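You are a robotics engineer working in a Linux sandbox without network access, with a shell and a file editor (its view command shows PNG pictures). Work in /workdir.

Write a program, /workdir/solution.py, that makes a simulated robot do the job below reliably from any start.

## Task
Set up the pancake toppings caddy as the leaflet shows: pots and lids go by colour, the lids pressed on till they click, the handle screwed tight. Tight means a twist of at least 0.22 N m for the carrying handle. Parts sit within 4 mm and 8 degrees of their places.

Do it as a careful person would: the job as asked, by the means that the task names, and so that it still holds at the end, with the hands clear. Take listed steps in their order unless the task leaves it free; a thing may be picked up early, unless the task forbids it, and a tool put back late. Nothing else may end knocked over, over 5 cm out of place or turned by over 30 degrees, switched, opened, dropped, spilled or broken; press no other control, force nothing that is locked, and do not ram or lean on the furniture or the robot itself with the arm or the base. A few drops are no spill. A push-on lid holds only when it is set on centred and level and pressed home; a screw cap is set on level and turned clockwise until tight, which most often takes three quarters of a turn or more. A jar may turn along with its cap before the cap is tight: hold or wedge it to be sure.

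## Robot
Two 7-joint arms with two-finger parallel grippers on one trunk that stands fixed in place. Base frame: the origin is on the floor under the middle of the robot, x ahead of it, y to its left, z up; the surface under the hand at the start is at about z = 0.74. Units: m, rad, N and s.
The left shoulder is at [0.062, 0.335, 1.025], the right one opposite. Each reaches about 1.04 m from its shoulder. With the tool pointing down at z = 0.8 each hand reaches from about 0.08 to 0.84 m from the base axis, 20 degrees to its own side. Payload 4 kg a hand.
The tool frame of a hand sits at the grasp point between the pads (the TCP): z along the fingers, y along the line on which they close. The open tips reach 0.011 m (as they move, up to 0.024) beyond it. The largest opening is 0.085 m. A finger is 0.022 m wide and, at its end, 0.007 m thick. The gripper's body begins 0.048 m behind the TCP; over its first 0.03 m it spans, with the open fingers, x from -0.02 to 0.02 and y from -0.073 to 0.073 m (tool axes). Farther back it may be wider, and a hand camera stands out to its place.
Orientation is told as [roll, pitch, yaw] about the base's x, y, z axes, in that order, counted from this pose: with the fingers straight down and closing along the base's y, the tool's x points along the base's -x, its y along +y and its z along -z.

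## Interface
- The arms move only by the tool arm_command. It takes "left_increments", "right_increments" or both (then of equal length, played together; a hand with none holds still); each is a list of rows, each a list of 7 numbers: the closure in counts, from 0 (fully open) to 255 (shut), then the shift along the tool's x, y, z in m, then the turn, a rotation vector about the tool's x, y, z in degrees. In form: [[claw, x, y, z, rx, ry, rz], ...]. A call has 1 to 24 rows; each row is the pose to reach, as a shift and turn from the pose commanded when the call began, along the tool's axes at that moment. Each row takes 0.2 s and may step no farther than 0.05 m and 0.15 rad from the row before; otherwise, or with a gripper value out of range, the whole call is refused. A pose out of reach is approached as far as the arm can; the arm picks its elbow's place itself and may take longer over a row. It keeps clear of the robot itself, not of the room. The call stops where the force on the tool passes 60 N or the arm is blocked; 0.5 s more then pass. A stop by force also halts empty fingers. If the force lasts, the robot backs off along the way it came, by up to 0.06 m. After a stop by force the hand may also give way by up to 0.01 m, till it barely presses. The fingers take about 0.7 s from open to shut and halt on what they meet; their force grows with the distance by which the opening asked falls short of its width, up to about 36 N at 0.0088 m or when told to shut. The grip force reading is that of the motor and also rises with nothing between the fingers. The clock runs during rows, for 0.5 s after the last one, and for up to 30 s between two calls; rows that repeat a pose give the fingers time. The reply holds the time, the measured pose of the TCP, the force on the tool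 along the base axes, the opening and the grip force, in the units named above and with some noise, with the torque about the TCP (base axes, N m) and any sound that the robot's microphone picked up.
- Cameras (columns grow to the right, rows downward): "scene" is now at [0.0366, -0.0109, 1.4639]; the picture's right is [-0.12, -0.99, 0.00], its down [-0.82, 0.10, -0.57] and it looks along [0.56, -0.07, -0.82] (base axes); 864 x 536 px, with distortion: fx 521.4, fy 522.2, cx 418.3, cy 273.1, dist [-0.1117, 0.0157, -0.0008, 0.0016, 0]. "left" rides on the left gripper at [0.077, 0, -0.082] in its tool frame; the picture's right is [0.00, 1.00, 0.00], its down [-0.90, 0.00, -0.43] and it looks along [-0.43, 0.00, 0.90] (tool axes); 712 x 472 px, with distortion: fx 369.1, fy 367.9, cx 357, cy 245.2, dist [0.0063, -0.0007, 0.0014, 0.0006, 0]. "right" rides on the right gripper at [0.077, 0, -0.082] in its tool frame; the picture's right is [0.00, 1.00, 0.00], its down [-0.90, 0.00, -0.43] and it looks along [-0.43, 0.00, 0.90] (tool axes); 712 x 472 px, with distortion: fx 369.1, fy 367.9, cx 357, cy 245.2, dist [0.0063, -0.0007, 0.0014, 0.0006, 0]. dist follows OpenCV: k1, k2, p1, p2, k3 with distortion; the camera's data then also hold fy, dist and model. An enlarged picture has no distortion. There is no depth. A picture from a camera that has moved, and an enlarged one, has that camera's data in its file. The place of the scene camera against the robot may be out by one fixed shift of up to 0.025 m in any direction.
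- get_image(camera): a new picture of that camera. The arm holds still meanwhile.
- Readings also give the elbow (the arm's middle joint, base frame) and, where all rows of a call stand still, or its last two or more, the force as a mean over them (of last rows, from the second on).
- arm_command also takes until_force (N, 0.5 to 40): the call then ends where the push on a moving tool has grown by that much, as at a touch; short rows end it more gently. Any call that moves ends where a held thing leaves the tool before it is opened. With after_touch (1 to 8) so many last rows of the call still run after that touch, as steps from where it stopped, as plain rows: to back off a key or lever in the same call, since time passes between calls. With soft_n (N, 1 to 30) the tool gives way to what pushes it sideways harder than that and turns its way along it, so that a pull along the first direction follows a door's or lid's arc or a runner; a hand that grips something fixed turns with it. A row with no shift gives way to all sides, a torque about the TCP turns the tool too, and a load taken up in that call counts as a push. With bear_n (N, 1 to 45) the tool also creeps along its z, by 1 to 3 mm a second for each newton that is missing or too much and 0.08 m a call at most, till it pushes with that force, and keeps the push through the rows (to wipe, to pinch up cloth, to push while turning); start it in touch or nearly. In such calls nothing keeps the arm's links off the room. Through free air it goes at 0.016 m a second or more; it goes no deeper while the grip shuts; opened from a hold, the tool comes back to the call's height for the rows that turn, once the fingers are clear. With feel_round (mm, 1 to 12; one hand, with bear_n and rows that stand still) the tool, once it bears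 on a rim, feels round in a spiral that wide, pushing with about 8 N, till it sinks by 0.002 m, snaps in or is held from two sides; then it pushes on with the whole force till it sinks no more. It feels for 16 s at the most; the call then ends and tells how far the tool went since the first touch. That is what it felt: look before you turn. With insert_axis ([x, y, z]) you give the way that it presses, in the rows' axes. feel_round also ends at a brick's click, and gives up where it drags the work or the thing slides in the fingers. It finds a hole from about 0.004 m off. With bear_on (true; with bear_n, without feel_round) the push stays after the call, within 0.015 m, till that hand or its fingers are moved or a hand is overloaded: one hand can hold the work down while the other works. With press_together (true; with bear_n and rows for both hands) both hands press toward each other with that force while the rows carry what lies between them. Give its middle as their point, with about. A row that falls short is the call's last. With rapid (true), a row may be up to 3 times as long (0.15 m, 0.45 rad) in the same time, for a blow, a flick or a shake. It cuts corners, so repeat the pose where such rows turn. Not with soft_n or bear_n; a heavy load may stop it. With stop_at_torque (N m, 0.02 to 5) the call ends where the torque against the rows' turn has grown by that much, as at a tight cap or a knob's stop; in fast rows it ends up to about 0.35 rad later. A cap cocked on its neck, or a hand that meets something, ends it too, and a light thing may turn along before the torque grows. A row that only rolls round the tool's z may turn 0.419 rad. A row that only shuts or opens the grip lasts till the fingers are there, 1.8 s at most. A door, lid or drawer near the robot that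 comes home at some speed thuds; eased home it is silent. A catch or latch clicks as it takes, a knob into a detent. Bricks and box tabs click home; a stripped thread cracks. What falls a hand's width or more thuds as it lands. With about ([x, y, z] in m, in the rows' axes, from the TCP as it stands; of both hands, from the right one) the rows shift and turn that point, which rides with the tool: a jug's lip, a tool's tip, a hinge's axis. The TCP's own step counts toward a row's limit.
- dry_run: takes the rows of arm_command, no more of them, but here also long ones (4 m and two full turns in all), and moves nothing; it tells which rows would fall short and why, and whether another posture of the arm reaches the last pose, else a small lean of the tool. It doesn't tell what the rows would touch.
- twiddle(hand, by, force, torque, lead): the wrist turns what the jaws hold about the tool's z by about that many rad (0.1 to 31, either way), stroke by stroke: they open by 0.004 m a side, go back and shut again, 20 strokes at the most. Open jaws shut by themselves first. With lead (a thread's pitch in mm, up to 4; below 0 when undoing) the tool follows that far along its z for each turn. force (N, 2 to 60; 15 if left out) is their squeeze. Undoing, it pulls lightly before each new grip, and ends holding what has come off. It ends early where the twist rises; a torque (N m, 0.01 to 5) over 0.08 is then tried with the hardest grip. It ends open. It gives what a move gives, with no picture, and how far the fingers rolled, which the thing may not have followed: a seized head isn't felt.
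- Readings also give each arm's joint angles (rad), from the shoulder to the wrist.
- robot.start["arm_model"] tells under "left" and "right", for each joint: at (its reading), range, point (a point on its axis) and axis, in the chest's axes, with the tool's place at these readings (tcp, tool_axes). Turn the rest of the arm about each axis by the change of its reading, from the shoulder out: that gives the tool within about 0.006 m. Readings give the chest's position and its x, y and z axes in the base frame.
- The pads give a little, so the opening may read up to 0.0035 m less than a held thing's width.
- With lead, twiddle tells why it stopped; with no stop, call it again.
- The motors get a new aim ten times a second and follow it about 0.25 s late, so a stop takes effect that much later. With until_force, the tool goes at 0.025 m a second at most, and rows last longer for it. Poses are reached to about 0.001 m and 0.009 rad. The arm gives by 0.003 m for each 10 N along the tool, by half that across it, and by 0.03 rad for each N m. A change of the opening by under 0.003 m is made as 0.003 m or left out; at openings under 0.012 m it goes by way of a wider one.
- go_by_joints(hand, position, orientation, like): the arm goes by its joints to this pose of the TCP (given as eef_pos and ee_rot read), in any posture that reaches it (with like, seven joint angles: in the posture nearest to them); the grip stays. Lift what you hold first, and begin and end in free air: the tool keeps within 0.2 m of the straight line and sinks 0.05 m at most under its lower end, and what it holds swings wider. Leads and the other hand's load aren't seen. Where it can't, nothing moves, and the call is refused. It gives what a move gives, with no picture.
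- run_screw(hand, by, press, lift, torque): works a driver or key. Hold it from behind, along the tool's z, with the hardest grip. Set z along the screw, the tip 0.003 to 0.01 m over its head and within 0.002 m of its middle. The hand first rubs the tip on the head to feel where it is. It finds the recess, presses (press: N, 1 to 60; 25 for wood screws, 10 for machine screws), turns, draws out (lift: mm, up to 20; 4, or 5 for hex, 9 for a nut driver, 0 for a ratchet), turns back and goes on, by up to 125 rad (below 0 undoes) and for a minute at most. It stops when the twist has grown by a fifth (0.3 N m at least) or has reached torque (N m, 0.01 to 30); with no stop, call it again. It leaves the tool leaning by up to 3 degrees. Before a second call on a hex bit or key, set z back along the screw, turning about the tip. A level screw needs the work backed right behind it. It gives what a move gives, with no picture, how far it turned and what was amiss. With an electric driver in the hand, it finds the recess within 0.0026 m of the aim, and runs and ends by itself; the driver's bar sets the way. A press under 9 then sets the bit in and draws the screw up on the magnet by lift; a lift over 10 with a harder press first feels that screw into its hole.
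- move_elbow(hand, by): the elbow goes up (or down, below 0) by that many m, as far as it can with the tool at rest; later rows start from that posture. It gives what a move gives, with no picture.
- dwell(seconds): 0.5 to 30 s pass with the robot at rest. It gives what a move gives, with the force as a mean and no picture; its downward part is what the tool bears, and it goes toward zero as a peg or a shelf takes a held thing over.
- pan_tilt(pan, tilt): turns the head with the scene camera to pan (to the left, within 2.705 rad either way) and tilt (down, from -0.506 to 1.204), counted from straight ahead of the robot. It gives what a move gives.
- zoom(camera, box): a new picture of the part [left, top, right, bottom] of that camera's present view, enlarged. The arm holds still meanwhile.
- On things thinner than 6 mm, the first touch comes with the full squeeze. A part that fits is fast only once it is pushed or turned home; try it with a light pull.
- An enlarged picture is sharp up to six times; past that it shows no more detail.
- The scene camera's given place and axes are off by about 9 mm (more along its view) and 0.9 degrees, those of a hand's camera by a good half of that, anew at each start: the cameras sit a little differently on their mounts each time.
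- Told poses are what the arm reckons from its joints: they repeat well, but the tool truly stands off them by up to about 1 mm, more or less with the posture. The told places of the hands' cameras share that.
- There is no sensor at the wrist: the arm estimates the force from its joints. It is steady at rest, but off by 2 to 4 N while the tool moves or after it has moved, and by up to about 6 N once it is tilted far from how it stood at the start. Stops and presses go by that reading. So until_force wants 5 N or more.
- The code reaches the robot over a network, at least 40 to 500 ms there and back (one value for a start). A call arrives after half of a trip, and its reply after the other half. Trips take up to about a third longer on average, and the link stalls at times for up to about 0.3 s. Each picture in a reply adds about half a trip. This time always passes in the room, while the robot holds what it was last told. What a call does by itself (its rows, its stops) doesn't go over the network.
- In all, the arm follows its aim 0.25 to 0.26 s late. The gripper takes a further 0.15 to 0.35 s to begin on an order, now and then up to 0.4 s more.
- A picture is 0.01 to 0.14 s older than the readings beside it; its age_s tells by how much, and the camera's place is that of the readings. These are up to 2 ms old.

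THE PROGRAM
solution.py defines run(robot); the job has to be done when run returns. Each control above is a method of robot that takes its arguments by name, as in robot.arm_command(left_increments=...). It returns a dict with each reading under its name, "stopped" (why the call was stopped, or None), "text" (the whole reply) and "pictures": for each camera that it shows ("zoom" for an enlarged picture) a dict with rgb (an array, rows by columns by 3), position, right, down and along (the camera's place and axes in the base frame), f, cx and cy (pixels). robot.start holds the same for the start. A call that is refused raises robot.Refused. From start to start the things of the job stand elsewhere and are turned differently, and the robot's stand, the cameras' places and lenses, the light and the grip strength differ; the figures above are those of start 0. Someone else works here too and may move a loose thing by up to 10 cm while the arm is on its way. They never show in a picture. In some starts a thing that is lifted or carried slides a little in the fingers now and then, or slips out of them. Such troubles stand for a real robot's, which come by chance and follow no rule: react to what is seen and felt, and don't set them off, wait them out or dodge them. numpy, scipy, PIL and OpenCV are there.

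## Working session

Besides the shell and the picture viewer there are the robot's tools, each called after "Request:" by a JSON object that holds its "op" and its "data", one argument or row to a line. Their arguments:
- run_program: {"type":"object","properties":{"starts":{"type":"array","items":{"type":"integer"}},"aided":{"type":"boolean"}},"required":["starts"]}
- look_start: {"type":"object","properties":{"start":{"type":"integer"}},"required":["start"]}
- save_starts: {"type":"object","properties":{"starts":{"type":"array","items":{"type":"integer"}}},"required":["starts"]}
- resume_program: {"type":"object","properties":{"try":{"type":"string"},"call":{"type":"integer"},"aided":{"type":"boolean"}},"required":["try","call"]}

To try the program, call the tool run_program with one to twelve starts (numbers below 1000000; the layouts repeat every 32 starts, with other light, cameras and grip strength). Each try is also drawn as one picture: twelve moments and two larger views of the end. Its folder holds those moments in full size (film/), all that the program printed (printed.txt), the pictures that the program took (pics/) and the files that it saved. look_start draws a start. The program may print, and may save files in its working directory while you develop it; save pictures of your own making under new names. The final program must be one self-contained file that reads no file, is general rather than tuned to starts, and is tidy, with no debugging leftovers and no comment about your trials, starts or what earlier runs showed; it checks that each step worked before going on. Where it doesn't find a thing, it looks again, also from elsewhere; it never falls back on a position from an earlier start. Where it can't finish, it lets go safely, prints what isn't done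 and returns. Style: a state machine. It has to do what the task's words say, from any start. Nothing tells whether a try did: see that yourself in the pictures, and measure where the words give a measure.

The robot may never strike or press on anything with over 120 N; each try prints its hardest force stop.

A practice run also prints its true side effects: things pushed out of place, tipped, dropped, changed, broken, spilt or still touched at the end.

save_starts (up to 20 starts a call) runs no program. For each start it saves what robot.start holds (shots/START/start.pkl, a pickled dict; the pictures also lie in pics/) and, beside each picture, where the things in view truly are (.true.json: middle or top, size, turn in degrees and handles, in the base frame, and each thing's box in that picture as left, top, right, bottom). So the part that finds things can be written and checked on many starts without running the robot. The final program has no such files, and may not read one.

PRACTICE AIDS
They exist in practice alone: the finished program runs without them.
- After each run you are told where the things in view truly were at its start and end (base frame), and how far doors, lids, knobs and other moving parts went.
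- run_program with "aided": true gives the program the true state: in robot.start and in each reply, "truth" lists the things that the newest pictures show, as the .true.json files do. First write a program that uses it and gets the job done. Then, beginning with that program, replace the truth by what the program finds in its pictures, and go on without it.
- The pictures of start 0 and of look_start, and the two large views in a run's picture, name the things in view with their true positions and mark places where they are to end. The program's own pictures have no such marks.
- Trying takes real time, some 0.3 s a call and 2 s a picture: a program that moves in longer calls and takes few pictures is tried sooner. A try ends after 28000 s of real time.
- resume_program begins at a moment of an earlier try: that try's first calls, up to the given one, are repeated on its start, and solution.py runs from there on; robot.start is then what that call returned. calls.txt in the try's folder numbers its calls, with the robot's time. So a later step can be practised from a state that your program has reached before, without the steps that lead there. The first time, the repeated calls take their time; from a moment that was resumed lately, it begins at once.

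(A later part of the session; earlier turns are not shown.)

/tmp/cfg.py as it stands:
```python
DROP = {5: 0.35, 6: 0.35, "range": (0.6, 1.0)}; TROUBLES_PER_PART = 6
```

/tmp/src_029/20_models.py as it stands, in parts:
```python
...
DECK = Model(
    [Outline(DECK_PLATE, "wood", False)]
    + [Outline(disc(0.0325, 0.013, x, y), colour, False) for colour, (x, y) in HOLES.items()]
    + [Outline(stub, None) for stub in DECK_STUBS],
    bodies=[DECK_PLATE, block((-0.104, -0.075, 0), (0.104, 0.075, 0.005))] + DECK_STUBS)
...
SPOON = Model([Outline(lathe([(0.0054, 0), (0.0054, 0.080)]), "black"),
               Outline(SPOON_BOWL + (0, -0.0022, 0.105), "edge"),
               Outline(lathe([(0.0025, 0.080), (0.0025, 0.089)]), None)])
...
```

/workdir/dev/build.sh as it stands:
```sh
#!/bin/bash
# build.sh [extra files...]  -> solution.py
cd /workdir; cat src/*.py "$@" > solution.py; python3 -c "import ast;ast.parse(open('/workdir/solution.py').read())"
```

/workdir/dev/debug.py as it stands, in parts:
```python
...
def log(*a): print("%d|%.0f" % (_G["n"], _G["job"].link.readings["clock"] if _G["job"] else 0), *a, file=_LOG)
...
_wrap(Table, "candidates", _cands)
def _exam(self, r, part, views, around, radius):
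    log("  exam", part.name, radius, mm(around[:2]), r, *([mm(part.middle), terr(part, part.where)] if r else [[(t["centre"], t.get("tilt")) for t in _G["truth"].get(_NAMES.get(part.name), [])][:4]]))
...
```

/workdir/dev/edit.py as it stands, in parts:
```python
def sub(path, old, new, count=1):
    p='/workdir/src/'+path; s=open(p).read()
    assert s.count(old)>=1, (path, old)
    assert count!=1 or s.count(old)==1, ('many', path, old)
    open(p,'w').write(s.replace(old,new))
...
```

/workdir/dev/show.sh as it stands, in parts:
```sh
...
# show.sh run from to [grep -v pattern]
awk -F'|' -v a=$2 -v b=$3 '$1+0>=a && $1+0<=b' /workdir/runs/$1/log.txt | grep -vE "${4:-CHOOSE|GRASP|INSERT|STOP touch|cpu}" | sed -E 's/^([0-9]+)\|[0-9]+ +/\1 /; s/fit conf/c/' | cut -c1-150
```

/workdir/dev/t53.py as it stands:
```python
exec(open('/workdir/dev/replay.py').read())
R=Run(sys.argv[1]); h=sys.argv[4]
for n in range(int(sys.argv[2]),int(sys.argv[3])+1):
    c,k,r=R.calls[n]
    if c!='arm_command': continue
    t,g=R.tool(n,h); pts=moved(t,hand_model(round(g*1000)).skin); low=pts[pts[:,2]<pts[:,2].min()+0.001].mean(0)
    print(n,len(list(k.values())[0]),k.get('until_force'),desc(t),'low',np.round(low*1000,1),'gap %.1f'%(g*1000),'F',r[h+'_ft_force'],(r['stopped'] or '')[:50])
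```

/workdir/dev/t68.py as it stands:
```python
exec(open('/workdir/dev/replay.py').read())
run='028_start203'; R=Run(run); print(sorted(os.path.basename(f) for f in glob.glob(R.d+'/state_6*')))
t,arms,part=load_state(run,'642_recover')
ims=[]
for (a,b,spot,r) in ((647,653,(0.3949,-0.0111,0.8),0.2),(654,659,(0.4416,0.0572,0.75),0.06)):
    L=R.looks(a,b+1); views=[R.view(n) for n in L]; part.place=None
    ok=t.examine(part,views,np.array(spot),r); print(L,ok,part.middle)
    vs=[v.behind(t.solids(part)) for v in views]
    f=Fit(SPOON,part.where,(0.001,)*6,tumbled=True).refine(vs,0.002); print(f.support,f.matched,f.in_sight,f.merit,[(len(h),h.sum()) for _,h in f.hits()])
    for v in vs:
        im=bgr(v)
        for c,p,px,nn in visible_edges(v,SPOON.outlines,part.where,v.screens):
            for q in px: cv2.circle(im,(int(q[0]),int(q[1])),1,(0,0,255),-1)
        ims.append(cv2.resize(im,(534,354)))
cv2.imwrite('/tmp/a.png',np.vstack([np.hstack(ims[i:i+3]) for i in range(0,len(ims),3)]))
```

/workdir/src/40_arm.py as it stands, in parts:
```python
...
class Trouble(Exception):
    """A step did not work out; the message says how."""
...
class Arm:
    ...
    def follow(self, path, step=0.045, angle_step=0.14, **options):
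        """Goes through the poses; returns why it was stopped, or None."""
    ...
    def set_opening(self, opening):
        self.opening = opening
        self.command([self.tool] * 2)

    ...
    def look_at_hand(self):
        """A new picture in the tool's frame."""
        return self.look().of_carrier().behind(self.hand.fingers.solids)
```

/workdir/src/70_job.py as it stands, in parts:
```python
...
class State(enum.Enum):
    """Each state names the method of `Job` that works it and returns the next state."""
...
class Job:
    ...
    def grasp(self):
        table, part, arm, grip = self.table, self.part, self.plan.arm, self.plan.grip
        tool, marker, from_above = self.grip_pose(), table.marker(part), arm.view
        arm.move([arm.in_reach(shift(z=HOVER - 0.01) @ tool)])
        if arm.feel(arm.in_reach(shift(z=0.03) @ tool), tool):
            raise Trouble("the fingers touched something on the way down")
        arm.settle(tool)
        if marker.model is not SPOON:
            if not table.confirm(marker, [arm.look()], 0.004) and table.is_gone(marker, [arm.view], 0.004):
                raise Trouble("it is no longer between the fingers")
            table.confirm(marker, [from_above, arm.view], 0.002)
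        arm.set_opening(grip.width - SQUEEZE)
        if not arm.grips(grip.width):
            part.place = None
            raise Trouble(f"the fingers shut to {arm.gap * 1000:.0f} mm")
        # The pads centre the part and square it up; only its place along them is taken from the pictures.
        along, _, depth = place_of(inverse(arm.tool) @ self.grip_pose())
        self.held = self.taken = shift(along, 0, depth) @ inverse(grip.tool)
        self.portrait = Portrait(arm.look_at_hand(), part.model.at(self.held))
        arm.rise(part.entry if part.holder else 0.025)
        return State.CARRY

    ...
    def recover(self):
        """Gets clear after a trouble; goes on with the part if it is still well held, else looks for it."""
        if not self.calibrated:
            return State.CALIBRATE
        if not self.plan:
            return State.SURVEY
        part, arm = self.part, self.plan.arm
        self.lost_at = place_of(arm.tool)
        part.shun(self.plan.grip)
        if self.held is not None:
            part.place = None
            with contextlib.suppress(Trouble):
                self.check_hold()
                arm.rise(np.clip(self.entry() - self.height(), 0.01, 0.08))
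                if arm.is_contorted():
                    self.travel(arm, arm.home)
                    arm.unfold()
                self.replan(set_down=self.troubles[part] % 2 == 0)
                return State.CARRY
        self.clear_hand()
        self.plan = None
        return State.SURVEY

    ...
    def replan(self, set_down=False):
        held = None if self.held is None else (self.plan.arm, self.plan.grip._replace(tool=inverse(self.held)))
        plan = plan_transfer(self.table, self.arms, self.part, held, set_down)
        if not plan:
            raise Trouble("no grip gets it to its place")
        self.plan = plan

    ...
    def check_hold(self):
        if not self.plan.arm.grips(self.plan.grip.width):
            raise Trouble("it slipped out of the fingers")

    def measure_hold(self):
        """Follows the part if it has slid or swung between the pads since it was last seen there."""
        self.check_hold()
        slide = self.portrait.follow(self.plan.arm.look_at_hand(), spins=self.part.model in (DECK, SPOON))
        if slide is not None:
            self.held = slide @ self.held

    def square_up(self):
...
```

```bash
cd /workdir; python3 - <<'E'
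exec(open('dev/edit.py').read())
sub('70_job.py', '''        """Follows the part if it has slid or swung between the pads since it was last seen there."""
        self.check_hold()
        slide = self.portrait.follow(self.plan.arm.look_at_hand(), spins=self.part.model in (DECK, SPOON))
        if slide is not None:
            self.held = slide @ self.held
''', '''        """Follows the part if it has slid or swung between the pads; a spoon shows too little of itself for that."""
        self.check_hold()
        view, model = self.plan.arm.look_at_hand(), self.part.model
        slide = None if model is SPOON else self.portrait.follow(view, spins=model is DECK)
        if slide is not None:
            self.held = slide @ self.held
''')
sub('70_job.py', '''            part.place = None
            with contextlib.suppress(Trouble):
                self.check_hold()
''', '''            part.place, anew = None, self.troubles[part] % 2 == 0
            with contextlib.suppress(Trouble):
                self.check_hold()
''')
sub('70_job.py', '''                self.replan(set_down=self.troubles[part] % 2 == 0)
                return State.CARRY
''', '''                if not (anew and part.model is SPOON):
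                    self.replan(set_down=anew)
                    return State.CARRY
''')
E
cat dev/drops.py; grep -n "" runs/028_start205/calls.txt | sed -n '1,3p'; grep -E "APPROACH spoon" runs/028_start20[0-5]/log.txt | awk -F: '!s[$1]++' | cut -c1-60
```

```text
# ---- practice drops: the gripper is opened in mid-carry ----
_rng = np.random.default_rng(); _travel = Job.travel
def _dropping(self, arm, goal):
    part = self.part
    if self.held is None or arm is not self.plan.arm or apart(arm.tool, goal) < 0.08 or self.troubles[part] or getattr(part, "dropped", False):
        return _travel(self, arm, goal)
    part.dropped = True
    if _rng.random() > DROP.get(part.step, 0): return _travel(self, arm, goal)
    way = route(arm, goal, arm.hand.skin, moved(self.held, part.model.skin), self.table.solids())
    poses, last = [], arm.tool
    for t in way: poses += between(last, t, 0.03, 0.14); last = t
    cut = int(len(poses) * _rng.uniform(*DROP.get("range", (0.1, 1.0))))
    head, tail = poses[:max(cut - 12, 0)], poses[max(cut - 12, 0):cut + 4]
    if head: arm.move(head, step=0.031, angle_step=0.141)
    back = inverse(arm.tool); first_open = max(min(cut, 12) - 2, 0)
    claw = lambda w: float(np.clip(round(255 * (1 - w / FULL_OPENING)), 0, 255))
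    rows = [[claw(arm.opening if i < first_open else self.plan.grip.width + 0.008), *s[:3].tolist(), *np.degrees(s[3:]).tolist()] for i, s in enumerate(to_step(back @ t) for t in tail)]
    self.link.call("arm_command", **{arm.name + "_increments": rows}); arm.command([arm.tool] * 3); arm.set_opening(arm.opening)
    log("DROPPED", part.name, "%d/%d" % (cut, len(poses)), mm(place_of(poses[min(cut, len(poses) - 1)] @ self.held)))
    raise Trouble("practice drop")
Job.travel = _dropping
1:1 3.0 s go_by_joints
2:2 7.3 s go_by_joints
3:3 8.4 s pan_tilt
runs/028_start200/log.txt:509|952 APPROACH spoon left cost 1
runs/028_start201/log.txt:471|814 APPROACH spoon left cost 1
runs/028_start203/log.txt:453|870 APPROACH spoon left cost 1
runs/028_start205/log.txt:484|838 APPROACH spoon left cost 2
```

```bash
cd /workdir; ls dev | grep -v '^t[0-9]' | tr '\n' ' '; for f in dev/resume.py dev/skip.py; do [ -f $f ] && { echo "== $f"; cat $f; }; done; ls runs/028_start201/state_4[5-8]*
```

```text
base.py build.sh cal.py colors.py coolers.pkl debug.py drop.py drops.py edit.py exp1.py exp2.py exp3.py gather.py handles.pkl joints.py lib.py mont.py mounts.pkl mounts2.pkl mounts3.pkl mover.py replay.py short.py show.sh slides.py spoons.pkl spyaw.py stop.py runs/028_start201/state_470_choose.pkl
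```

```bash
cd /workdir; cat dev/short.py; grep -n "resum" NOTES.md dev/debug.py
```

```text
exec(open('/workdir/dev/replay.py').read())
for name,n,h in [('016_start15',435,'left'),('016_start15',437,'left'),('016_start4',349,'right'),('016_start10',450,'right')]:
    R=Run(name)
    c,k,r=R.calls[n]
    t0,_=R.tool(n-1,h); t1,_=R.tool(n,h)
    rows=np.array(k[h+'_increments'])
    print(name,n,len(rows),r['text'][:300].split('\n')[0])
    print('  from',place_of(t0),'to',place_of(t1),'q',r[h+'_joint angles'], 'q0',R.calls[n-1][2][h+'_joint angles'])
    for i in (0,len(rows)//4,len(rows)//2,3*len(rows)//4,len(rows)-1):
        p=t0@from_step(np.r_[rows[i,1:4],np.radians(rows[i,4:])]); print('   ',i,place_of(p),np.degrees(wrapped(yaw_and_lean(p)[0])).round(),np.degrees(lean_of(p)).round())
    print('  miss',to_step(inverse(t1)@p))
NOTES.md:25:resume point: 010_start6 last call = deck+handle done
```

```bash
cd /workdir; cat > dev/liftdrop.py <<'E'


# ---- practice: only deck and spoons; a spoon is let go during its lift ----
_init = Job.__init__
def _init2(self, robot):
    _init(self, robot)
    for p in self.table.parts:
        p.done = p.step not in STEPS
Job.__init__ = _init2
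_rng2 = np.random.default_rng(); _rise = Arm.rise
def _rise2(self, height, draw=0.0):
    import sys
    job = _G["job"]; part = job.part
    if sys._getframe(1).f_code.co_name != "grasp" or getattr(part, "lifted", False) or not part.holder:
        return _rise(self, height, draw)
    part.lifted = True
    if _rng2.random() > LIFT_DROP: return _rise(self, height, draw)
    h = _rng2.uniform(0.008, 0.04); shut = self.opening
    _rise(self, h); self.set_opening(0.016); _rise(self, height - h + 0.005); self.set_opening(shut)
    log("DROPPED at lift", "%.0f" % (h * 1000)); part.dropped = True
    raise Trouble("practice drop")
Arm.rise = _rise2
E
echo 'STEPS = (3, 7); LIFT_DROP = 0.5; DROP = {7: 0.5, "range": (0.5, 1.0)}; TROUBLES_PER_PART = 6' > /tmp/cfg.py
dev/build.sh dev/debug.py /tmp/cfg.py dev/drops.py dev/liftdrop.py; python3 dev/t68.py 2>&1 | tail -3
```

```text
0.7625 61 80 20.924448469753692 [(32, np.int64(22)), (48, np.int64(39)), (0, np.int64(0))]
[655, 657, 659] True [0.5034 0.0751 0.7454]
0.33294233880463414 109 291 -45.010670469996185 [(113, np.int64(40)), (84, np.int64(42)), (94, np.int64(27))]
```

Request:
{"op": "run_program", "data": {
  "starts": [192,194,196,199],
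  "aided": true
}}

```text
start 192: the program crashed; ended at 310 s after 158 calls; force stops 0; side effects: none; picture: runs/029_start192/film.png
truly, at the start (base frame, m): marble cooler middle [0.544, -0.046, 0.783], turned 0.0 degrees; ice pack middle [0.734, 0.028, 0.748], turned -2.0 degrees; ice pack middle [0.741, -0.14, 0.748], turned -2.0 degrees; sour cream pot middle [0.73, -0.348, 0.766], turned -145.0 degrees; apple sauce pot middle [0.524, -0.202, 0.766], turned -114.0 degrees; chives pot middle [0.625, -0.26, 0.766], turned -74.0 degrees; cranberry pot middle [0.631, -0.348, 0.766], turned 116.0 degrees; caddy deck middle [0.466, 0.157, 0.754], turned 178.0 degrees; topping spoon middle [0.739, 0.376, 0.809], turned -94.0 degrees; topping spoon middle [0.736, 0.326, 0.809], turned -94.0 degrees; topping spoon middle [0.733, 0.276, 0.809], turned -94.0 degrees; topping spoon middle [0.73, 0.226, 0.809], turned -94.0 degrees; blue pot lid middle [0.723, -0.445, 0.752], turned -70.0 degrees; yellow pot lid middle [0.339, -0.32, 0.752], turned 121.0 degrees; green pot lid middle [0.552, -0.468, 0.752], turned 172.0 degrees; red pot lid middle [0.505, -0.291, 0.752], turned 77.0 degrees
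truly, at the end (base frame, m): marble cooler middle [0.544, -0.046, 0.783], turned 0.0 degrees; ice pack middle [0.734, 0.028, 0.748], turned -2.0 degrees; ice pack middle [0.741, -0.14, 0.748], turned -2.0 degrees; sour cream pot middle [0.73, -0.348, 0.766], turned -145.0 degrees; apple sauce pot middle [0.524, -0.202, 0.766], turned -114.0 degrees; chives pot middle [0.625, -0.26, 0.766], turned -74.0 degrees; cranberry pot middle [0.631, -0.348, 0.766], turned 116.0 degrees; caddy deck middle [0.544, -0.045, 0.799], turned 180.0 degrees; topping spoon middle [0.74, 0.376, 0.809], turned -94.0 degrees; topping spoon middle [0.737, 0.326, 0.809], turned -94.0 degrees; topping spoon middle [0.639, -0.007, 0.815], turned 180.0 degrees; topping spoon middle [0.449, -0.006, 0.815], turned 179.0 degrees; blue pot lid middle [0.723, -0.445, 0.752], turned -70.0 degrees; yellow pot lid middle [0.339, -0.32, 0.752], turned 121.0 degrees; green pot lid middle [0.552, -0.468, 0.752], turned 172.0 degrees; red pot lid middle [0.505, -0.291, 0.752], turned 77.0 degrees
spoon: practice drop
Traceback (most recent call last):
  File "solution.py", line 2266, in run
    try: _run(robot)
         ~~~~^^^^^^^
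  File "solution.py", line 2168, in run
    Job(robot).run()
    ~~~~~~~~~~~~~~^^
  File "solution.py", line 1728, in run
    state = getattr(self, state.value)()
  File "solution.py", line 2248, in g
    try: return f(self)
                ~^^^^^^
  File "solution.py", line 1772, in survey
    self.locate(thing, wide)
    ~~~~~~~~~~~^^^^^^^^^^^^^
  File "solution.py", line 2153, in locate
    if doubtful and table.examine(thing, views, spot, 0.2, wary) or table.seek(thing, views, spot, 0.2):
                    ~~~~~~~~~~~~~^^^^^^^^^^^^^^^^^^^^^^^^^^^^^^^
  File "solution.py", line 2207, in g
    r = f(self, *a, **k); after(self, r, *a, **k); return r
                          ~~~~~^^^^^^^^^^^^^^^^^^
TypeError: _exam() takes 6 positional arguments but 7 were given

start 194: the program crashed; ended at 212 s after 100 calls; force stops 0; side effects: none; picture: runs/029_start194/film.png
truly, at the start (base frame, m): marble cooler middle [0.524, 0.068, 0.783], turned -172.0 degrees; ice pack middle [0.708, -0.039, 0.748], turned -176.0 degrees; ice pack middle [0.785, -0.03, 0.748], turned 0.0 degrees; sour cream pot middle [0.751, -0.231, 0.766], turned -80.0 degrees; apple sauce pot middle [0.677, -0.17, 0.766], turned -83.0 degrees; chives pot middle [0.771, -0.158, 0.766], turned -94.0 degrees; cranberry pot middle [0.675, -0.248, 0.766], turned -103.0 degrees; caddy deck middle [0.456, 0.318, 0.754], turned 78.0 degrees; topping spoon middle [0.691, 0.481, 0.809], turned -90.0 degrees; topping spoon middle [0.69, 0.431, 0.809], turned -90.0 degrees; topping spoon middle [0.69, 0.381, 0.809], turned -90.0 degrees; topping spoon middle [0.69, 0.331, 0.809], turned -90.0 degrees; blue pot lid middle [0.86, -0.333, 0.752], turned -96.0 degrees; yellow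 pot lid middle [0.569, -0.199, 0.752], turned -101.0 degrees; green pot lid middle [0.594, -0.353, 0.752], turned 23.0 degrees; red pot lid middle [0.399, -0.096, 0.752], turned -33.0 degrees
truly, at the end (base frame, m): marble cooler middle [0.524, 0.068, 0.783], turned -172.0 degrees; ice pack middle [0.708, -0.039, 0.748], turned -176.0 degrees; ice pack middle [0.785, -0.03, 0.748], turned 0.0 degrees; sour cream pot middle [0.751, -0.231, 0.766], turned -80.0 degrees; apple sauce pot middle [0.677, -0.17, 0.766], turned -83.0 degrees; chives pot middle [0.771, -0.158, 0.766], turned -94.0 degrees; cranberry pot middle [0.675, -0.248, 0.766], turned -103.0 degrees; caddy deck middle [0.524, 0.068, 0.799], turned 8.0 degrees; topping spoon middle [0.691, 0.481, 0.809], turned -90.0 degrees; topping spoon middle [0.69, 0.431, 0.809], turned -90.0 degrees; topping spoon middle [0.69, 0.381, 0.809], turned -90.0 degrees; topping spoon middle [0.514, 0.228, 0.746], turned 171.0 degrees; blue pot lid middle [0.86, -0.333, 0.752], turned -96.0 degrees; yellow pot lid middle [0.569, -0.199, 0.752], turned -101.0 degrees; green pot lid middle [0.594, -0.353, 0.752], turned 23.0 degrees; red pot lid middle [0.399, -0.096, 0.752], turned -33.0 degrees
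spoon: practice drop
Traceback (most recent call last):
  File "solution.py", line 2266, in run
    try: _run(robot)
         ~~~~^^^^^^^
  File "solution.py", line 2168, in run
    Job(robot).run()
    ~~~~~~~~~~~~~~^^
  File "solution.py", line 1728, in run
    state = getattr(self, state.value)()
  File "solution.py", line 2248, in g
    try: return f(self)
                ~^^^^^^
  File "solution.py", line 1772, in survey
    self.locate(thing, wide)
    ~~~~~~~~~~~^^^^^^^^^^^^^
  File "solution.py", line 2153, in locate
    if doubtful and table.examine(thing, views, spot, 0.2, wary) or table.seek(thing, views, spot, 0.2):
                    ~~~~~~~~~~~~~^^^^^^^^^^^^^^^^^^^^^^^^^^^^^^^
  File "solution.py", line 2207, in g
    r = f(self, *a, **k); after(self, r, *a, **k); return r
                          ~~~~~^^^^^^^^^^^^^^^^^^
TypeError: _exam() takes 6 positional arguments but 7 were given

start 196: the program crashed; ended at 192 s after 100 calls; force stops 0; side effects: none; picture: runs/029_start196/film.png
truly, at the start (base frame, m): marble cooler middle [0.384, -0.169, 0.783], turned 49.0 degrees; ice pack middle [0.69, -0.061, 0.748], turned 86.0 degrees; ice pack middle [0.696, -0.195, 0.748], turned 67.0 degrees; sour cream pot middle [0.774, -0.392, 0.766], turned -93.0 degrees; apple sauce pot middle [0.605, -0.306, 0.766], turned 68.0 degrees; chives pot middle [0.689, -0.366, 0.766], turned -77.0 degrees; cranberry pot middle [0.61, -0.398, 0.766], turned -91.0 degrees; caddy deck middle [0.479, 0.152, 0.754], turned 38.0 degrees; topping spoon middle [0.729, 0.304, 0.809], turned -92.0 degrees; topping spoon middle [0.727, 0.254, 0.809], turned -92.0 degrees; topping spoon middle [0.726, 0.204, 0.809], turned -92.0 degrees; topping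 spoon middle [0.724, 0.154, 0.809], turned -92.0 degrees; blue pot lid middle [0.798, -0.53, 0.752], turned 98.0 degrees; yellow pot lid middle [0.522, -0.464, 0.752], turned 86.0 degrees; green pot lid middle [0.533, -0.568, 0.752], turned -13.0 degrees; red pot lid middle [0.413, -0.402, 0.752], turned -149.0 degrees
truly, at the end (base frame, m): marble cooler middle [0.384, -0.169, 0.783], turned 49.0 degrees; ice pack middle [0.69, -0.061, 0.748], turned 86.0 degrees; ice pack middle [0.696, -0.195, 0.748], turned 67.0 degrees; sour cream pot middle [0.774, -0.392, 0.766], turned -93.0 degrees; apple sauce pot middle [0.605, -0.306, 0.766], turned 68.0 degrees; chives pot middle [0.689, -0.366, 0.766], turned -77.0 degrees; cranberry pot middle [0.61, -0.398, 0.766], turned -91.0 degrees; caddy deck middle [0.384, -0.169, 0.799], turned 49.0 degrees; topping spoon middle [0.729, 0.304, 0.809], turned -92.0 degrees; topping spoon middle [0.727, 0.254, 0.809], turned -92.0 degrees; topping spoon middle [0.726, 0.204, 0.809], turned -92.0 degrees; topping spoon middle [0.724, 0.154, 0.809], turned -92.0 degrees; blue pot lid middle [0.798, -0.53, 0.752], turned 98.0 degrees; yellow pot lid middle [0.522, -0.464, 0.752], turned 86.0 degrees; green pot lid middle [0.533, -0.568, 0.752], turned -13.0 degrees; red pot lid middle [0.413, -0.402, 0.752], turned -149.0 degrees
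spoon: practice drop
Traceback (most recent call last):
  File "solution.py", line 2266, in run
    try: _run(robot)
         ~~~~^^^^^^^
  File "solution.py", line 2168, in run
    Job(robot).run()
    ~~~~~~~~~~~~~~^^
  File "solution.py", line 1728, in run
    state = getattr(self, state.value)()
  File "solution.py", line 2248, in g
    try: return f(self)
                ~^^^^^^
  File "solution.py", line 1772, in survey
    self.locate(thing, wide)
    ~~~~~~~~~~~^^^^^^^^^^^^^
  File "solution.py", line 2153, in locate
    if doubtful and table.examine(thing, views, spot, 0.2, wary) or table.seek(thing, views, spot, 0.2):
                    ~~~~~~~~~~~~~^^^^^^^^^^^^^^^^^^^^^^^^^^^^^^^
  File "solution.py", line 2207, in g
    r = f(self, *a, **k); after(self, r, *a, **k); return r
                          ~~~~~^^^^^^^^^^^^^^^^^^
TypeError: _exam() takes 6 positional arguments but 7 were given

start 199: the program crashed; ended at 191 s after 109 calls; force stops 0; side effects: none; picture: runs/029_start199/film.png
truly, at the start (base frame, m): marble cooler middle [0.451, -0.018, 0.783], turned 26.0 degrees; ice pack middle [0.729, 0.069, 0.748], turned 3.0 degrees; ice pack middle [0.652, 0.063, 0.748], turned -178.0 degrees; sour cream pot middle [0.764, -0.306, 0.766], turned -98.0 degrees; apple sauce pot middle [0.588, -0.21, 0.766], turned 82.0 degrees; chives pot middle [0.675, -0.168, 0.766], turned -96.0 degrees; cranberry pot middle [0.601, -0.316, 0.766], turned -108.0 degrees; caddy deck middle [0.456, 0.259, 0.754], turned -78.0 degrees; topping spoon middle [0.699, 0.443, 0.809], turned -90.0 degrees; topping spoon middle [0.699, 0.393, 0.809], turned -90.0 degrees; topping spoon middle [0.699, 0.343, 0.809], turned -90.0 degrees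; topping spoon middle [0.698, 0.293, 0.809], turned -90.0 degrees; blue pot lid middle [0.699, -0.428, 0.752], turned -169.0 degrees; yellow pot lid middle [0.472, -0.368, 0.752], turned -57.0 degrees; green pot lid middle [0.606, -0.445, 0.752], turned -81.0 degrees; red pot lid middle [0.448, -0.205, 0.752], turned -179.0 degrees
truly, at the end (base frame, m): marble cooler middle [0.451, -0.018, 0.783], turned 26.0 degrees; ice pack middle [0.729, 0.068, 0.748], turned 4.0 degrees; ice pack middle [0.652, 0.063, 0.748], turned -178.0 degrees; sour cream pot middle [0.764, -0.306, 0.766], turned -98.0 degrees; apple sauce pot middle [0.588, -0.21, 0.766], turned 82.0 degrees; chives pot middle [0.675, -0.168, 0.766], turned -96.0 degrees; cranberry pot middle [0.601, -0.316, 0.766], turned -108.0 degrees; caddy deck middle [0.451, -0.019, 0.799], turned -154.0 degrees; topping spoon middle [0.699, 0.443, 0.809], turned -90.0 degrees; topping spoon middle [0.699, 0.393, 0.809], turned -90.0 degrees; topping spoon middle [0.699, 0.343, 0.809], turned -90.0 degrees; topping spoon middle [0.576, 0.065, 0.746], turned -154.0 degrees; blue pot lid middle [0.699, -0.428, 0.752], turned -169.0 degrees; yellow pot lid middle [0.472, -0.368, 0.752], turned -57.0 degrees; green pot lid middle [0.606, -0.445, 0.752], turned -81.0 degrees; red pot lid middle [0.448, -0.205, 0.752], turned -179.0 degrees
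spoon: practice drop
Traceback (most recent call last):
  File "solution.py", line 2266, in run
    try: _run(robot)
         ~~~~^^^^^^^
  File "solution.py", line 2168, in run
    Job(robot).run()
    ~~~~~~~~~~~~~~^^
  File "solution.py", line 1728, in run
    state = getattr(self, state.value)()
  File "solution.py", line 2248, in g
    try: return f(self)
                ~^^^^^^
  File "solution.py", line 1772, in survey
    self.locate(thing, wide)
    ~~~~~~~~~~~^^^^^^^^^^^^^
  File "solution.py", line 2153, in locate
    if doubtful and table.examine(thing, views, spot, 0.2, wary) or table.seek(thing, views, spot, 0.2):
                    ~~~~~~~~~~~~~^^^^^^^^^^^^^^^^^^^^^^^^^^^^^^^
  File "solution.py", line 2207, in g
    r = f(self, *a, **k); after(self, r, *a, **k); return r
                          ~~~~~^^^^^^^^^^^^^^^^^^
TypeError: _exam() takes 6 positional arguments but 7 were given
```

```bash
cd /workdir; sed -i 's/^def _exam(self, r, part, views, around, radius):/def _exam(self, r, part, views, around, radius, wary=False):/' dev/debug.py; dev/build.sh dev/debug.py /tmp/cfg.py dev/drops.py dev/liftdrop.py; grep -n "def _exam" solution.py
```

```text
2222:def _exam(self, r, part, views, around, radius, wary=False):
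```

Request:
{"op": "run_program", "data": {
  "starts": [192,194,196,199],
  "aided": true
}}

```text
start 192: the program ran to its end; ended at 1565 s after 633 calls; force stops 0; side effects: none; picture: runs/030_start192/film.png
truly, at the start (base frame, m): marble cooler middle [0.544, -0.046, 0.783], turned 0.0 degrees; ice pack middle [0.734, 0.028, 0.748], turned -2.0 degrees; ice pack middle [0.741, -0.14, 0.748], turned -2.0 degrees; sour cream pot middle [0.73, -0.348, 0.766], turned -145.0 degrees; apple sauce pot middle [0.524, -0.202, 0.766], turned -114.0 degrees; chives pot middle [0.625, -0.26, 0.766], turned -74.0 degrees; cranberry pot middle [0.631, -0.348, 0.766], turned 116.0 degrees; caddy deck middle [0.466, 0.157, 0.754], turned 178.0 degrees; topping spoon middle [0.739, 0.376, 0.809], turned -94.0 degrees; topping spoon middle [0.736, 0.326, 0.809], turned -94.0 degrees; topping spoon middle [0.733, 0.276, 0.809], turned -94.0 degrees; topping spoon middle [0.73, 0.226, 0.809], turned -94.0 degrees; blue pot lid middle [0.723, -0.445, 0.752], turned -70.0 degrees; yellow pot lid middle [0.339, -0.32, 0.752], turned 121.0 degrees; green pot lid middle [0.552, -0.468, 0.752], turned 172.0 degrees; red pot lid middle [0.505, -0.291, 0.752], turned 77.0 degrees
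truly, at the end (base frame, m): marble cooler middle [0.544, -0.046, 0.783], turned 0.0 degrees; ice pack middle [0.734, 0.028, 0.748], turned -2.0 degrees; ice pack middle [0.741, -0.14, 0.748], turned -2.0 degrees; sour cream pot middle [0.73, -0.348, 0.766], turned -145.0 degrees; apple sauce pot middle [0.524, -0.202, 0.766], turned -114.0 degrees; chives pot middle [0.625, -0.26, 0.766], turned -74.0 degrees; cranberry pot middle [0.631, -0.348, 0.766], turned 116.0 degrees; caddy deck middle [0.544, -0.046, 0.799], turned -180.0 degrees; topping spoon middle [0.639, -0.085, 0.815], turned -179.0 degrees; topping spoon middle [0.64, -0.007, 0.815], turned -180.0 degrees; topping spoon middle [0.449, -0.008, 0.815], turned -179.0 degrees; topping spoon middle [0.449, -0.086, 0.815], turned 180.0 degrees; blue pot lid middle [0.723, -0.445, 0.752], turned -70.0 degrees; yellow pot lid middle [0.339, -0.32, 0.752], turned 121.0 degrees; green pot lid middle [0.552, -0.468, 0.752], turned 172.0 degrees; red pot lid middle [0.505, -0.291, 0.752], turned 77.0 degrees
spoon: practice drop
spoon: practice drop
spoon: practice drop
spoon: the spoon rack is not where it was
spoon: the spoon rack is not where it was
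spoon: practice drop
inspect: the deck is not where it was
inspect: the deck is not where it was
inspect: the deck is not where it was
inspect: the deck is not where it was
inspect: the deck is not where it was
inspect: the deck is not where it was
The caddy is set up.

start 194: the program ran to its end; ended at 1275 s after 537 calls; force stops 1, the hardest at 60 N; side effects: none; picture: runs/030_start194/film.png
truly, at the start (base frame, m): marble cooler middle [0.524, 0.068, 0.783], turned -172.0 degrees; ice pack middle [0.708, -0.039, 0.748], turned -176.0 degrees; ice pack middle [0.785, -0.03, 0.748], turned 0.0 degrees; sour cream pot middle [0.751, -0.231, 0.766], turned -80.0 degrees; apple sauce pot middle [0.677, -0.17, 0.766], turned -83.0 degrees; chives pot middle [0.771, -0.158, 0.766], turned -94.0 degrees; cranberry pot middle [0.675, -0.248, 0.766], turned -103.0 degrees; caddy deck middle [0.456, 0.318, 0.754], turned 78.0 degrees; topping spoon middle [0.691, 0.481, 0.809], turned -90.0 degrees; topping spoon middle [0.69, 0.431, 0.809], turned -90.0 degrees; topping spoon middle [0.69, 0.381, 0.809], turned -90.0 degrees; topping spoon middle [0.69, 0.331, 0.809], turned -90.0 degrees; blue pot lid middle [0.86, -0.333, 0.752], turned -96.0 degrees; yellow pot lid middle [0.569, -0.199, 0.752], turned -101.0 degrees; green pot lid middle [0.594, -0.353, 0.752], turned 23.0 degrees; red pot lid middle [0.399, -0.096, 0.752], turned -33.0 degrees
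truly, at the end (base frame, m): marble cooler middle [0.524, 0.068, 0.783], turned -172.0 degrees; ice pack middle [0.708, -0.039, 0.748], turned -176.0 degrees; ice pack middle [0.785, -0.03, 0.748], turned 0.0 degrees; sour cream pot middle [0.751, -0.231, 0.766], turned -80.0 degrees; apple sauce pot middle [0.677, -0.17, 0.766], turned -83.0 degrees; chives pot middle [0.771, -0.158, 0.766], turned -94.0 degrees; cranberry pot middle [0.675, -0.248, 0.766], turned -103.0 degrees; caddy deck middle [0.526, 0.067, 0.799], turned 8.0 degrees; topping spoon middle [0.437, 0.015, 0.815], turned 8.0 degrees; topping spoon middle [0.625, 0.041, 0.815], turned 8.0 degrees; topping spoon middle [0.614, 0.119, 0.815], turned 8.0 degrees; topping spoon middle [0.426, 0.093, 0.815], turned 6.0 degrees; blue pot lid middle [0.86, -0.333, 0.752], turned -96.0 degrees; yellow pot lid middle [0.569, -0.199, 0.752], turned -101.0 degrees; green pot lid middle [0.594, -0.353, 0.752], turned 23.0 degrees; red pot lid middle [0.399, -0.096, 0.752], turned -33.0 degrees
spoon: practice drop
spoon: practice drop
spoon: practice drop
inspect: the deck is not where it was
inspect: the deck is not where it was
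inspect: the deck is not where it was
inspect: the deck is not where it was
inspect: the deck is not where it was
inspect: the deck is not where it was
The caddy is set up.

start 196: the program ran to its end; ended at 902 s after 384 calls; force stops 0; side effects: none; picture: runs/030_start196/film.png
truly, at the start (base frame, m): marble cooler middle [0.384, -0.169, 0.783], turned 49.0 degrees; ice pack middle [0.69, -0.061, 0.748], turned 86.0 degrees; ice pack middle [0.696, -0.195, 0.748], turned 67.0 degrees; sour cream pot middle [0.774, -0.392, 0.766], turned -93.0 degrees; apple sauce pot middle [0.605, -0.306, 0.766], turned 68.0 degrees; chives pot middle [0.689, -0.366, 0.766], turned -77.0 degrees; cranberry pot middle [0.61, -0.398, 0.766], turned -91.0 degrees; caddy deck middle [0.479, 0.152, 0.754], turned 38.0 degrees; topping spoon middle [0.729, 0.304, 0.809], turned -92.0 degrees; topping spoon middle [0.727, 0.254, 0.809], turned -92.0 degrees; topping spoon middle [0.726, 0.204, 0.809], turned -92.0 degrees; topping spoon middle [0.724, 0.154, 0.809], turned -92.0 degrees; blue pot lid middle [0.798, -0.53, 0.752], turned 98.0 degrees; yellow pot lid middle [0.522, -0.464, 0.752], turned 86.0 degrees; green pot lid middle [0.533, -0.568, 0.752], turned -13.0 degrees; red pot lid middle [0.413, -0.402, 0.752], turned -149.0 degrees
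truly, at the end (base frame, m): marble cooler middle [0.384, -0.169, 0.783], turned 49.0 degrees; ice pack middle [0.69, -0.061, 0.748], turned 86.0 degrees; ice pack middle [0.696, -0.195, 0.748], turned 67.0 degrees; sour cream pot middle [0.774, -0.392, 0.766], turned -93.0 degrees; apple sauce pot middle [0.605, -0.306, 0.766], turned 68.0 degrees; chives pot middle [0.689, -0.366, 0.766], turned -77.0 degrees; cranberry pot middle [0.61, -0.398, 0.766], turned -91.0 degrees; caddy deck middle [0.385, -0.169, 0.799], turned 49.0 degrees; topping spoon middle [0.349, -0.24, 0.803], turned 145.0 degrees; topping spoon middle [0.293, -0.214, 0.815], turned 48.0 degrees; topping spoon middle [0.419, -0.072, 0.815], turned 49.0 degrees; topping spoon middle [0.477, -0.123, 0.815], turned 50.0 degrees; blue pot lid middle [0.798, -0.53, 0.752], turned 98.0 degrees; yellow pot lid middle [0.522, -0.464, 0.752], turned 86.0 degrees; green pot lid middle [0.533, -0.568, 0.752], turned -13.0 degrees; red pot lid middle [0.413, -0.402, 0.752], turned -149.0 degrees
spoon: practice drop
spoon: practice drop
spoon: practice drop
spoon: no grip gets it to its place
spoon: no grip gets it to its place
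spoon: no grip gets it to its place
spoon: no grip gets it to its place
spoon: no grip gets it to its place
Not done: spoon

start 199: the program ran to its end; ended at 1491 s after 687 calls; force stops 0; side effects: none; picture: runs/030_start199/film.png
truly, at the start (base frame, m): marble cooler middle [0.451, -0.018, 0.783], turned 26.0 degrees; ice pack middle [0.729, 0.069, 0.748], turned 3.0 degrees; ice pack middle [0.652, 0.063, 0.748], turned -178.0 degrees; sour cream pot middle [0.764, -0.306, 0.766], turned -98.0 degrees; apple sauce pot middle [0.588, -0.21, 0.766], turned 82.0 degrees; chives pot middle [0.675, -0.168, 0.766], turned -96.0 degrees; cranberry pot middle [0.601, -0.316, 0.766], turned -108.0 degrees; caddy deck middle [0.456, 0.259, 0.754], turned -78.0 degrees; topping spoon middle [0.699, 0.443, 0.809], turned -90.0 degrees; topping spoon middle [0.699, 0.393, 0.809], turned -90.0 degrees; topping spoon middle [0.699, 0.343, 0.809], turned -90.0 degrees; topping spoon middle [0.698, 0.293, 0.809], turned -90.0 degrees; blue pot lid middle [0.699, -0.428, 0.752], turned -169.0 degrees; yellow pot lid middle [0.472, -0.368, 0.752], turned -57.0 degrees; green pot lid middle [0.606, -0.445, 0.752], turned -81.0 degrees; red pot lid middle [0.448, -0.205, 0.752], turned -179.0 degrees
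truly, at the end (base frame, m): marble cooler middle [0.451, -0.018, 0.783], turned 26.0 degrees; ice pack middle [0.729, 0.068, 0.748], turned 4.0 degrees; ice pack middle [0.652, 0.063, 0.748], turned -178.0 degrees; sour cream pot middle [0.764, -0.306, 0.766], turned -98.0 degrees; apple sauce pot middle [0.588, -0.21, 0.766], turned 82.0 degrees; chives pot middle [0.675, -0.168, 0.766], turned -96.0 degrees; cranberry pot middle [0.601, -0.316, 0.766], turned -108.0 degrees; caddy deck middle [0.452, -0.018, 0.799], turned -154.0 degrees; topping spoon middle [0.384, -0.094, 0.815], turned -155.0 degrees; topping spoon middle [0.349, -0.025, 0.815], turned -154.0 degrees; topping spoon middle [0.554, -0.011, 0.815], turned -154.0 degrees; topping spoon middle [0.52, 0.059, 0.815], turned -153.0 degrees; blue pot lid middle [0.699, -0.428, 0.752], turned -169.0 degrees; yellow pot lid middle [0.472, -0.368, 0.752], turned -57.0 degrees; green pot lid middle [0.606, -0.445, 0.752], turned -81.0 degrees; red pot lid middle [0.448, -0.205, 0.752], turned -179.0 degrees
spoon: practice drop
spoon: practice drop
spoon: practice drop
spoon: left arm: stopped in row 8 (left hand): the held thing left the tool; the commanded pose is now the measured one
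spoon: the fingers shut to 3 mm
spoon: practice drop
inspect: the deck is not where it was
inspect: the deck is not where it was
inspect: the deck is not where it was
inspect: the deck is not where it was
inspect: the deck is not where it was
inspect: the deck is not where it was
The caddy is set up.
```

```bash
cd /workdir; f() { grep -vE "STOP touch|cpu|CHOOSE|GRASP|INSERT|SURVEY|RECOVER|conf leaflet" | sed -E 's/^([0-9]+)\|[0-9]+ +/\1 /; s/fit conf/c/' | cut -c1-135; }; echo 192; n=$(grep -n "rack is not" runs/030_start192/log.txt | head -1 | cut -d: -f1); sed -n "$((n-22)),$((n+32))p" runs/030_start192/log.txt | f; echo 194; n=$(grep -n "STOP" runs/030_start194/log.txt | grep -v touch | head -1 | cut -d: -f1);  sed -n "$((n-14)),$((n+6))p" runs/030_start194/log.txt | f; grep -m1 -A6 INSPECT runs/030_start194/log.txt | f
```

```text
192
236 cand yellow lid 0.04 1.00/123@(337.3 -320.4)T(-1.7 -0.4 0.0)
236 cand blue lid None 0.61/23@(723.0 -442.6)T(0.0 2.4 -0.0)
237 cand blue lid 0.04 0.99/88@(720.7 -444.2)T(-2.3 0.8 -0.0)
237 cand handle None 1.00/35@(869.2 229.6) 0.11/36@(832.0 233.1) 0.00/0@(622.1 -117.5)
238 cand handle 0.04 0.81/80@(868.5 228.3) 0.31/77@(771.0 202.3) 0.04/85@(835.5 227.5)
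238 cand red pot None 0.83/24@(628.9 -346.7)T(-2.1 1.3 0.0) 0.40/15@(441.8 613.7) 0.21/24@(649.3 -358.7)
239 cand red pot 0.04 0.72/83@(629.3 -348.3)T(-1.7 -0.3 0.0) 0.20/82@(638.9 -354.1)
239 cand green pot None 0.83/24@(623.2 -259.7)T(-1.8 0.3 0.0) 0.08/24@(658.8 -277.2)
240 cand green pot 0.04 0.76/85@(623.5 -261.0)T(-1.5 -1.0 0.0) 0.06/82@(660.2 -277.1)
240 cand yellow pot None 0.88/24@(521.8 -201.3)T(-2.2 0.7 0.0) 0.12/24@(460.4 427.0) 0.00/24@(554.3 -213.1)
241 cand yellow pot 0.04 0.88/94@(522.6 -202.6)T(-1.4 -0.6 0.0) 0.04/91@(561.7 -222.3)
241 cand blue pot None 0.54/24@(731.1 -349.2)T(1.1 -1.2 0.0) 0.10/24@(649.2 -303.4) 0.00/24@(527.0 -252.0)
242 cand blue pot 0.04 0.80/76@(727.2 -348.2)T(-2.8 -0.2 -0.0)
242 cand spoon None 0.82/44@(678.6 176.9)C(0.8 -0.3 -0.6) tilt 90/90 z6 0.72/43@(380.8 -609.7) 0.68/44@(679.5 96.2)
249 exam spoon 0.2 (636.7 102.0) True (679.3 114.6 745.4) C(0.3 -1.4 -0.6) tilt 90/90 z6
256 exam spoon 0.06 (679.3 114.6) True (679.4 114.6 745.4) C(0.4 -1.4 -0.6) tilt 90/90 z6
257 APPROACH spoon right cost 14.0 w11 yaw 92 lean 31 final False from (679.4 114.6 745.4) to (731.0 226.4 748.0)
267 exam spoon 0.06 (679.4 114.6) True (678.0 115.7 745.4) C(-1.0 -0.3 -0.6) tilt 90/90 z6
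273 c spoon rack 0.64/650 (-2.2 -0.8 -0.0)0.2d 
273 cand spoon rack 0.14 0.64/650@(733.6 300.5) 0.64/650@(733.5 300.5) 0.51/551@(733.1 294.8)
273 TROUBLE the spoon rack is not where it was
278 c spoon rack 1.00/111 (-0.1 -0.1 -0.0)0.0d 
278 c deck 0.84/178 (-0.0 0.1 0.0)0.0d T(0.3 0.3 -0.5)0.3d
278 c ice pack 1.00/31 (-0.0 0.2 -0.0)0.1d T(-0.4 -0.4 -0.1)0.8d
278 c ice pack 0.96/28 (0.1 0.1 -0.0)0.1d T(0.2 -1.0 -0.1)-0.5d
278 cand red lid None 1.00/24@(504.5 -290.8)T(-0.5 0.2 -0.0)
279 cand red lid 0.04 1.00/109@(502.9 -291.2)T(-2.1 -0.2 0.0)
279 cand green lid None 1.00/24@(550.6 -467.0)T(-1.4 1.0 -0.0)
280 cand green lid 0.04 1.00/101@(549.3 -467.4)T(-2.7 0.6 0.0)
280 cand yellow lid None 1.00/25@(338.4 -320.1)T(-0.6 -0.1 0.0)
281 cand yellow lid 0.04 0.99/123@(337.3 -320.4)T(-1.7 -0.4 0.0)
281 cand blue lid None 0.65/23@(722.4 -441.8)T(-0.6 3.2 -0.0)
282 cand blue lid 0.04 0.89/88@(719.5 -443.3)T(-3.5 1.7 0.0)
282 cand handle None 1.00/35@(869.2 229.6) 0.21/28@(842.4 231.7) 0.11/36@(831.9 233.2)
283 cand handle 0.04 0.79/80@(868.6 228.3) 0.29/82@(773.7 198.2) 0.04/86@(834.3 227.1)
283 cand red pot None 0.83/24@(629.3 -346.8)T(-1.7 1.2 0.0) 0.40/15@(441.7 613.6) 0.12/24@(650.6 -359.2)
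284 cand red pot 0.04 0.70/83@(629.3 -348.3)T(-1.7 -0.3 0.0) 0.15/81@(647.0 -358.6)
284 cand green pot None 0.83/24@(623.2 -259.9)T(-1.8 0.1 0.0) 0.12/24@(659.0 -277.4)
285 cand green pot 0.04 0.79/85@(623.5 -261.0)T(-1.5 -1.0 0.0) 0.04/82@(658.5 -284.0)
285 cand yellow pot None 0.88/24@(521.8 -201.2)T(-2.2 0.8 0.0) 0.14/24@(461.1 427.3) 0.03/24@(556.4 -212.9)
286 cand yellow pot 0.04 0.88/94@(522.6 -202.5)T(-1.4 -0.5 0.0) 0.04/91@(561.6 -222.0)
286 cand blue pot None 0.50/24@(730.9 -345.9)T(0.9 2.1 0.0) 0.06/24@(645.3 -303.7) 0.00/24@(527.0 -252.0)
287 cand blue pot 0.04 0.80/76@(727.1 -348.2)T(-2.9 -0.2 -0.0)
287 cand spoon None 0.82/44@(678.9 176.9)C(0.8 -0.3 -0.6) tilt 89/90 z6 0.70/43@(679.1 97.1) 0.70/43@(376.7 -609.7)
294 exam spoon 0.2 (716.7 170.9) True (679.6 114.6 745.4) C(0.6 -1.4 -0.6) tilt 90/90 z6
301 exam spoon 0.06 (679.6 114.6) True (679.4 114.6 745.4) C(0.4 -1.4 -0.6) tilt 90/90 z6
302 APPROACH spoon right cost 14.4 w11 yaw -88 lean 31 final False from (679.4 114.6 745.4) to (731.0 226.3 748.0)
194
289 cand green pot 0.04 0.09/80@(755.5 -152.6)T(-15.5 5.4 0.0) 0.06/79@(765.3 -177.6) 0.02/78@(786.5 -151.7)
290 cand green pot 0.04 0.72/78@(770.4 -159.0)T(-0.6 -1.0 0.0) 0.04/76@(810.2 -172.0)
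290 cand yellow pot None 0.75/24@(674.7 -169.3)T(-2.3 0.7 0.0) 0.14/24@(512.8 526.7) 0.07/24@(714.7 -176.9)
291 cand yellow pot 0.04 0.72/86@(676.8 -170.6)T(-0.2 -0.6 0.0) 0.04/83@(718.7 -180.5)
291 cand blue pot None 0.42/24@(754.5 -228.9)T(3.5 2.1 0.0) 0.00/16@(671.0 75.0) 0.00/24@(602.0 564.0)
292 cand blue pot 0.04 0.75/80@(750.6 -232.0)T(-0.4 -1.0 -0.0)
292 cand spoon None 0.85/33@(723.9 223.9)C(-0.1 0.5 -0.7) tilt 90/90 z6 0.62/47@(254.3 -513.9) 0.55/42@(703.8 148.1)
300 exam spoon 0.2 (672.4 173.3) True (708.2 163.9 745.4) C(-0.8 -0.1 -0.6) tilt 90/90 z6
307 exam spoon 0.06 (708.2 163.9) True (708.4 163.7 745.4) C(-0.6 -0.3 -0.6) tilt 90/90 z6
308 PUSH spoon 
310 c spoon 0.71/135 (-0.6 -0.8 0.0)0.2d C(-1.1 -1.1 -0.6) tilt 90/90 z6
312 arm_command STOP stopped in row 7 (left hand): the force on the tool passed its limit at 60 N (the readings are from after the stop
315 c spoon rack 1.00/121 (-0.0 -0.0 -0.0)0.0d 
315 c deck 0.74/187 (-0.0 0.1 0.0)0.1d T(1.0 0.3 -0.5)-0.3d
315 c ice pack 0.87/38 (0.1 -0.1 -0.0)0.0d T(0.9 -0.3 -0.2)1.9d
315 c ice pack 1.00/34 (-0.1 -0.1 -0.0)0.4d T(0.6 -0.5 -0.4)0.5d
441 INSPECT spoon 
445 c deck 0.91/437 (-0.8 -1.1 -0.0)0.1d T(-1.3 -0.4 -0.5)0.1d
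445 fit stay handle 0.72/53 (0.2 0.2 -0.0)0.2d 
445 fit stay red lid 0.97/59 (0.0 0.2 0.0)1.1d T(-0.9 -0.5 0.0)
445 fit stay green lid 0.00/0 (0.0 0.0 0.0)0.0d T(-0.8 -0.8 0.0)
449 c deck 0.00/0 (0.0 -0.0 0.0)0.0d T(-1.3 -0.4 -0.5)0.1d
449 cand deck 0.14
```

```bash
cd /workdir; grep -h "fit conf spoon rack" runs/02[2-8]*/log.txt runs/030*/log.txt | sed -E 's/.*rack ([0-9.]+)\/([0-9]+).*/\1 \2/' | awk '$2>30{b=int($1*20)/20; c[b]++} END{for(k in c) print k, c[k]}' | sort -n | tr '\n' ';'; echo; python3 dev/t53.py 030_start194 309 314 left | cut -c1-170; grep -E "exam|APPROACH|PUSH|DROPPED" runs/030_start196/log.txt | tail -22 | head -8 | cut -c1-150; cat dev/t52.py; ls runs/030_start196/state* | tail -12 | head -3
```

```text
0.35 1;0.4 1;0.6 3;0.65 5;0.7 8;0.75 42;0.8 110;0.85 132;0.9 88;0.95 101;1 63;
309 3 None y165/l0 low [708.7 163.4 800.9] gap 0.0 F [1.9, -0.5, -0.9] 
311 12 7 y165/l0 low [708.8 163.9 749.9] gap 0.0 F [0.9, 0.0, -0.3] stopped in row 12 (left hand): the force on the to
312 7 16 y165/l0 low [673.4 174.5 749.9] gap 0.0 F [0.7, 0.6, -1.3] stopped in row 7 (left hand): the force on the too
313 4 None y165/l0 low [673.1 174.6 807.8] gap 0.0 F [3.1, 0.1, -0.9] 
314 23 None y90/l0 low [ 370.3  581.5 1055.9] gap 0.0 F [0.8, -0.3, -0.8] 
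141|272 APPROACH spoon left cost 2.1 w11 yaw -92 lean 0 final True from (726.3 205.1 809.3) to (417.8 -72.6 754.0)
170|318 APPROACH spoon left cost 2.4 w11 yaw -92 lean 0 final True from (727.6 254.4 809.3) to (293.2 -214.4 754.0)
185|339 DROPPED at lift 22
206|374   exam spoon 0.2 (726.1 253.8) True (727.9 254.8 809.3) T(1.9 0.8 0.0)0.3d
211|402 APPROACH spoon left cost 2.4 w11 yaw 89 lean 0 final True from (727.7 255.8 809.3) to (292.9 -214.9 754.0)
242|450 APPROACH spoon left cost 2.7 w11 yaw -92 lean 0 final True from (728.8 304.9 809.3) to (351.7 -265.8 754.0)
255|482 DROPPED spoon 32/35 (364.3 -246.7 827.5)
275|511   exam spoon 0.2 (373.0 -266.4) True (348.0 -240.6 803.6) C(-1.0 -0.6 0.6) tilt 88/90 z63
exec(open('/workdir/dev/replay.py').read())
t,arms,part=load_state(sys.argv[1],sys.argv[2]); part=[p for p in t.parts if not p.done and p.place and not p.holder][0]
im=np.full((700,1200,3),255,np.uint8)
def px(p): return np.int32(np.c_[600-np.array(p)[:,1]*1000,1000-np.array(p)[:,0]*1000])
for so in t.solids(part): cv2.polylines(im,[cv2.convexHull(px(so.points))],True,(160,160,160))
for so in solids_of([part]): cv2.polylines(im,[cv2.convexHull(px(so.points))],True,(0,0,255))
cv2.imwrite('/tmp/a.png',im[:500,100:800])
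p=plan_transfer(t,arms,part); print(part.middle,p and (p.arm.name,desc(part.where@p.way@p.grip.tool),p.cost))
d=plan_push(t,arms,part); print(d and (d[0].name,desc(d[1]),d[2]))
runs/030_start196/state_255_recover.pkl
runs/030_start196/state_282_choose.pkl
runs/030_start196/state_283_recover.pkl
```

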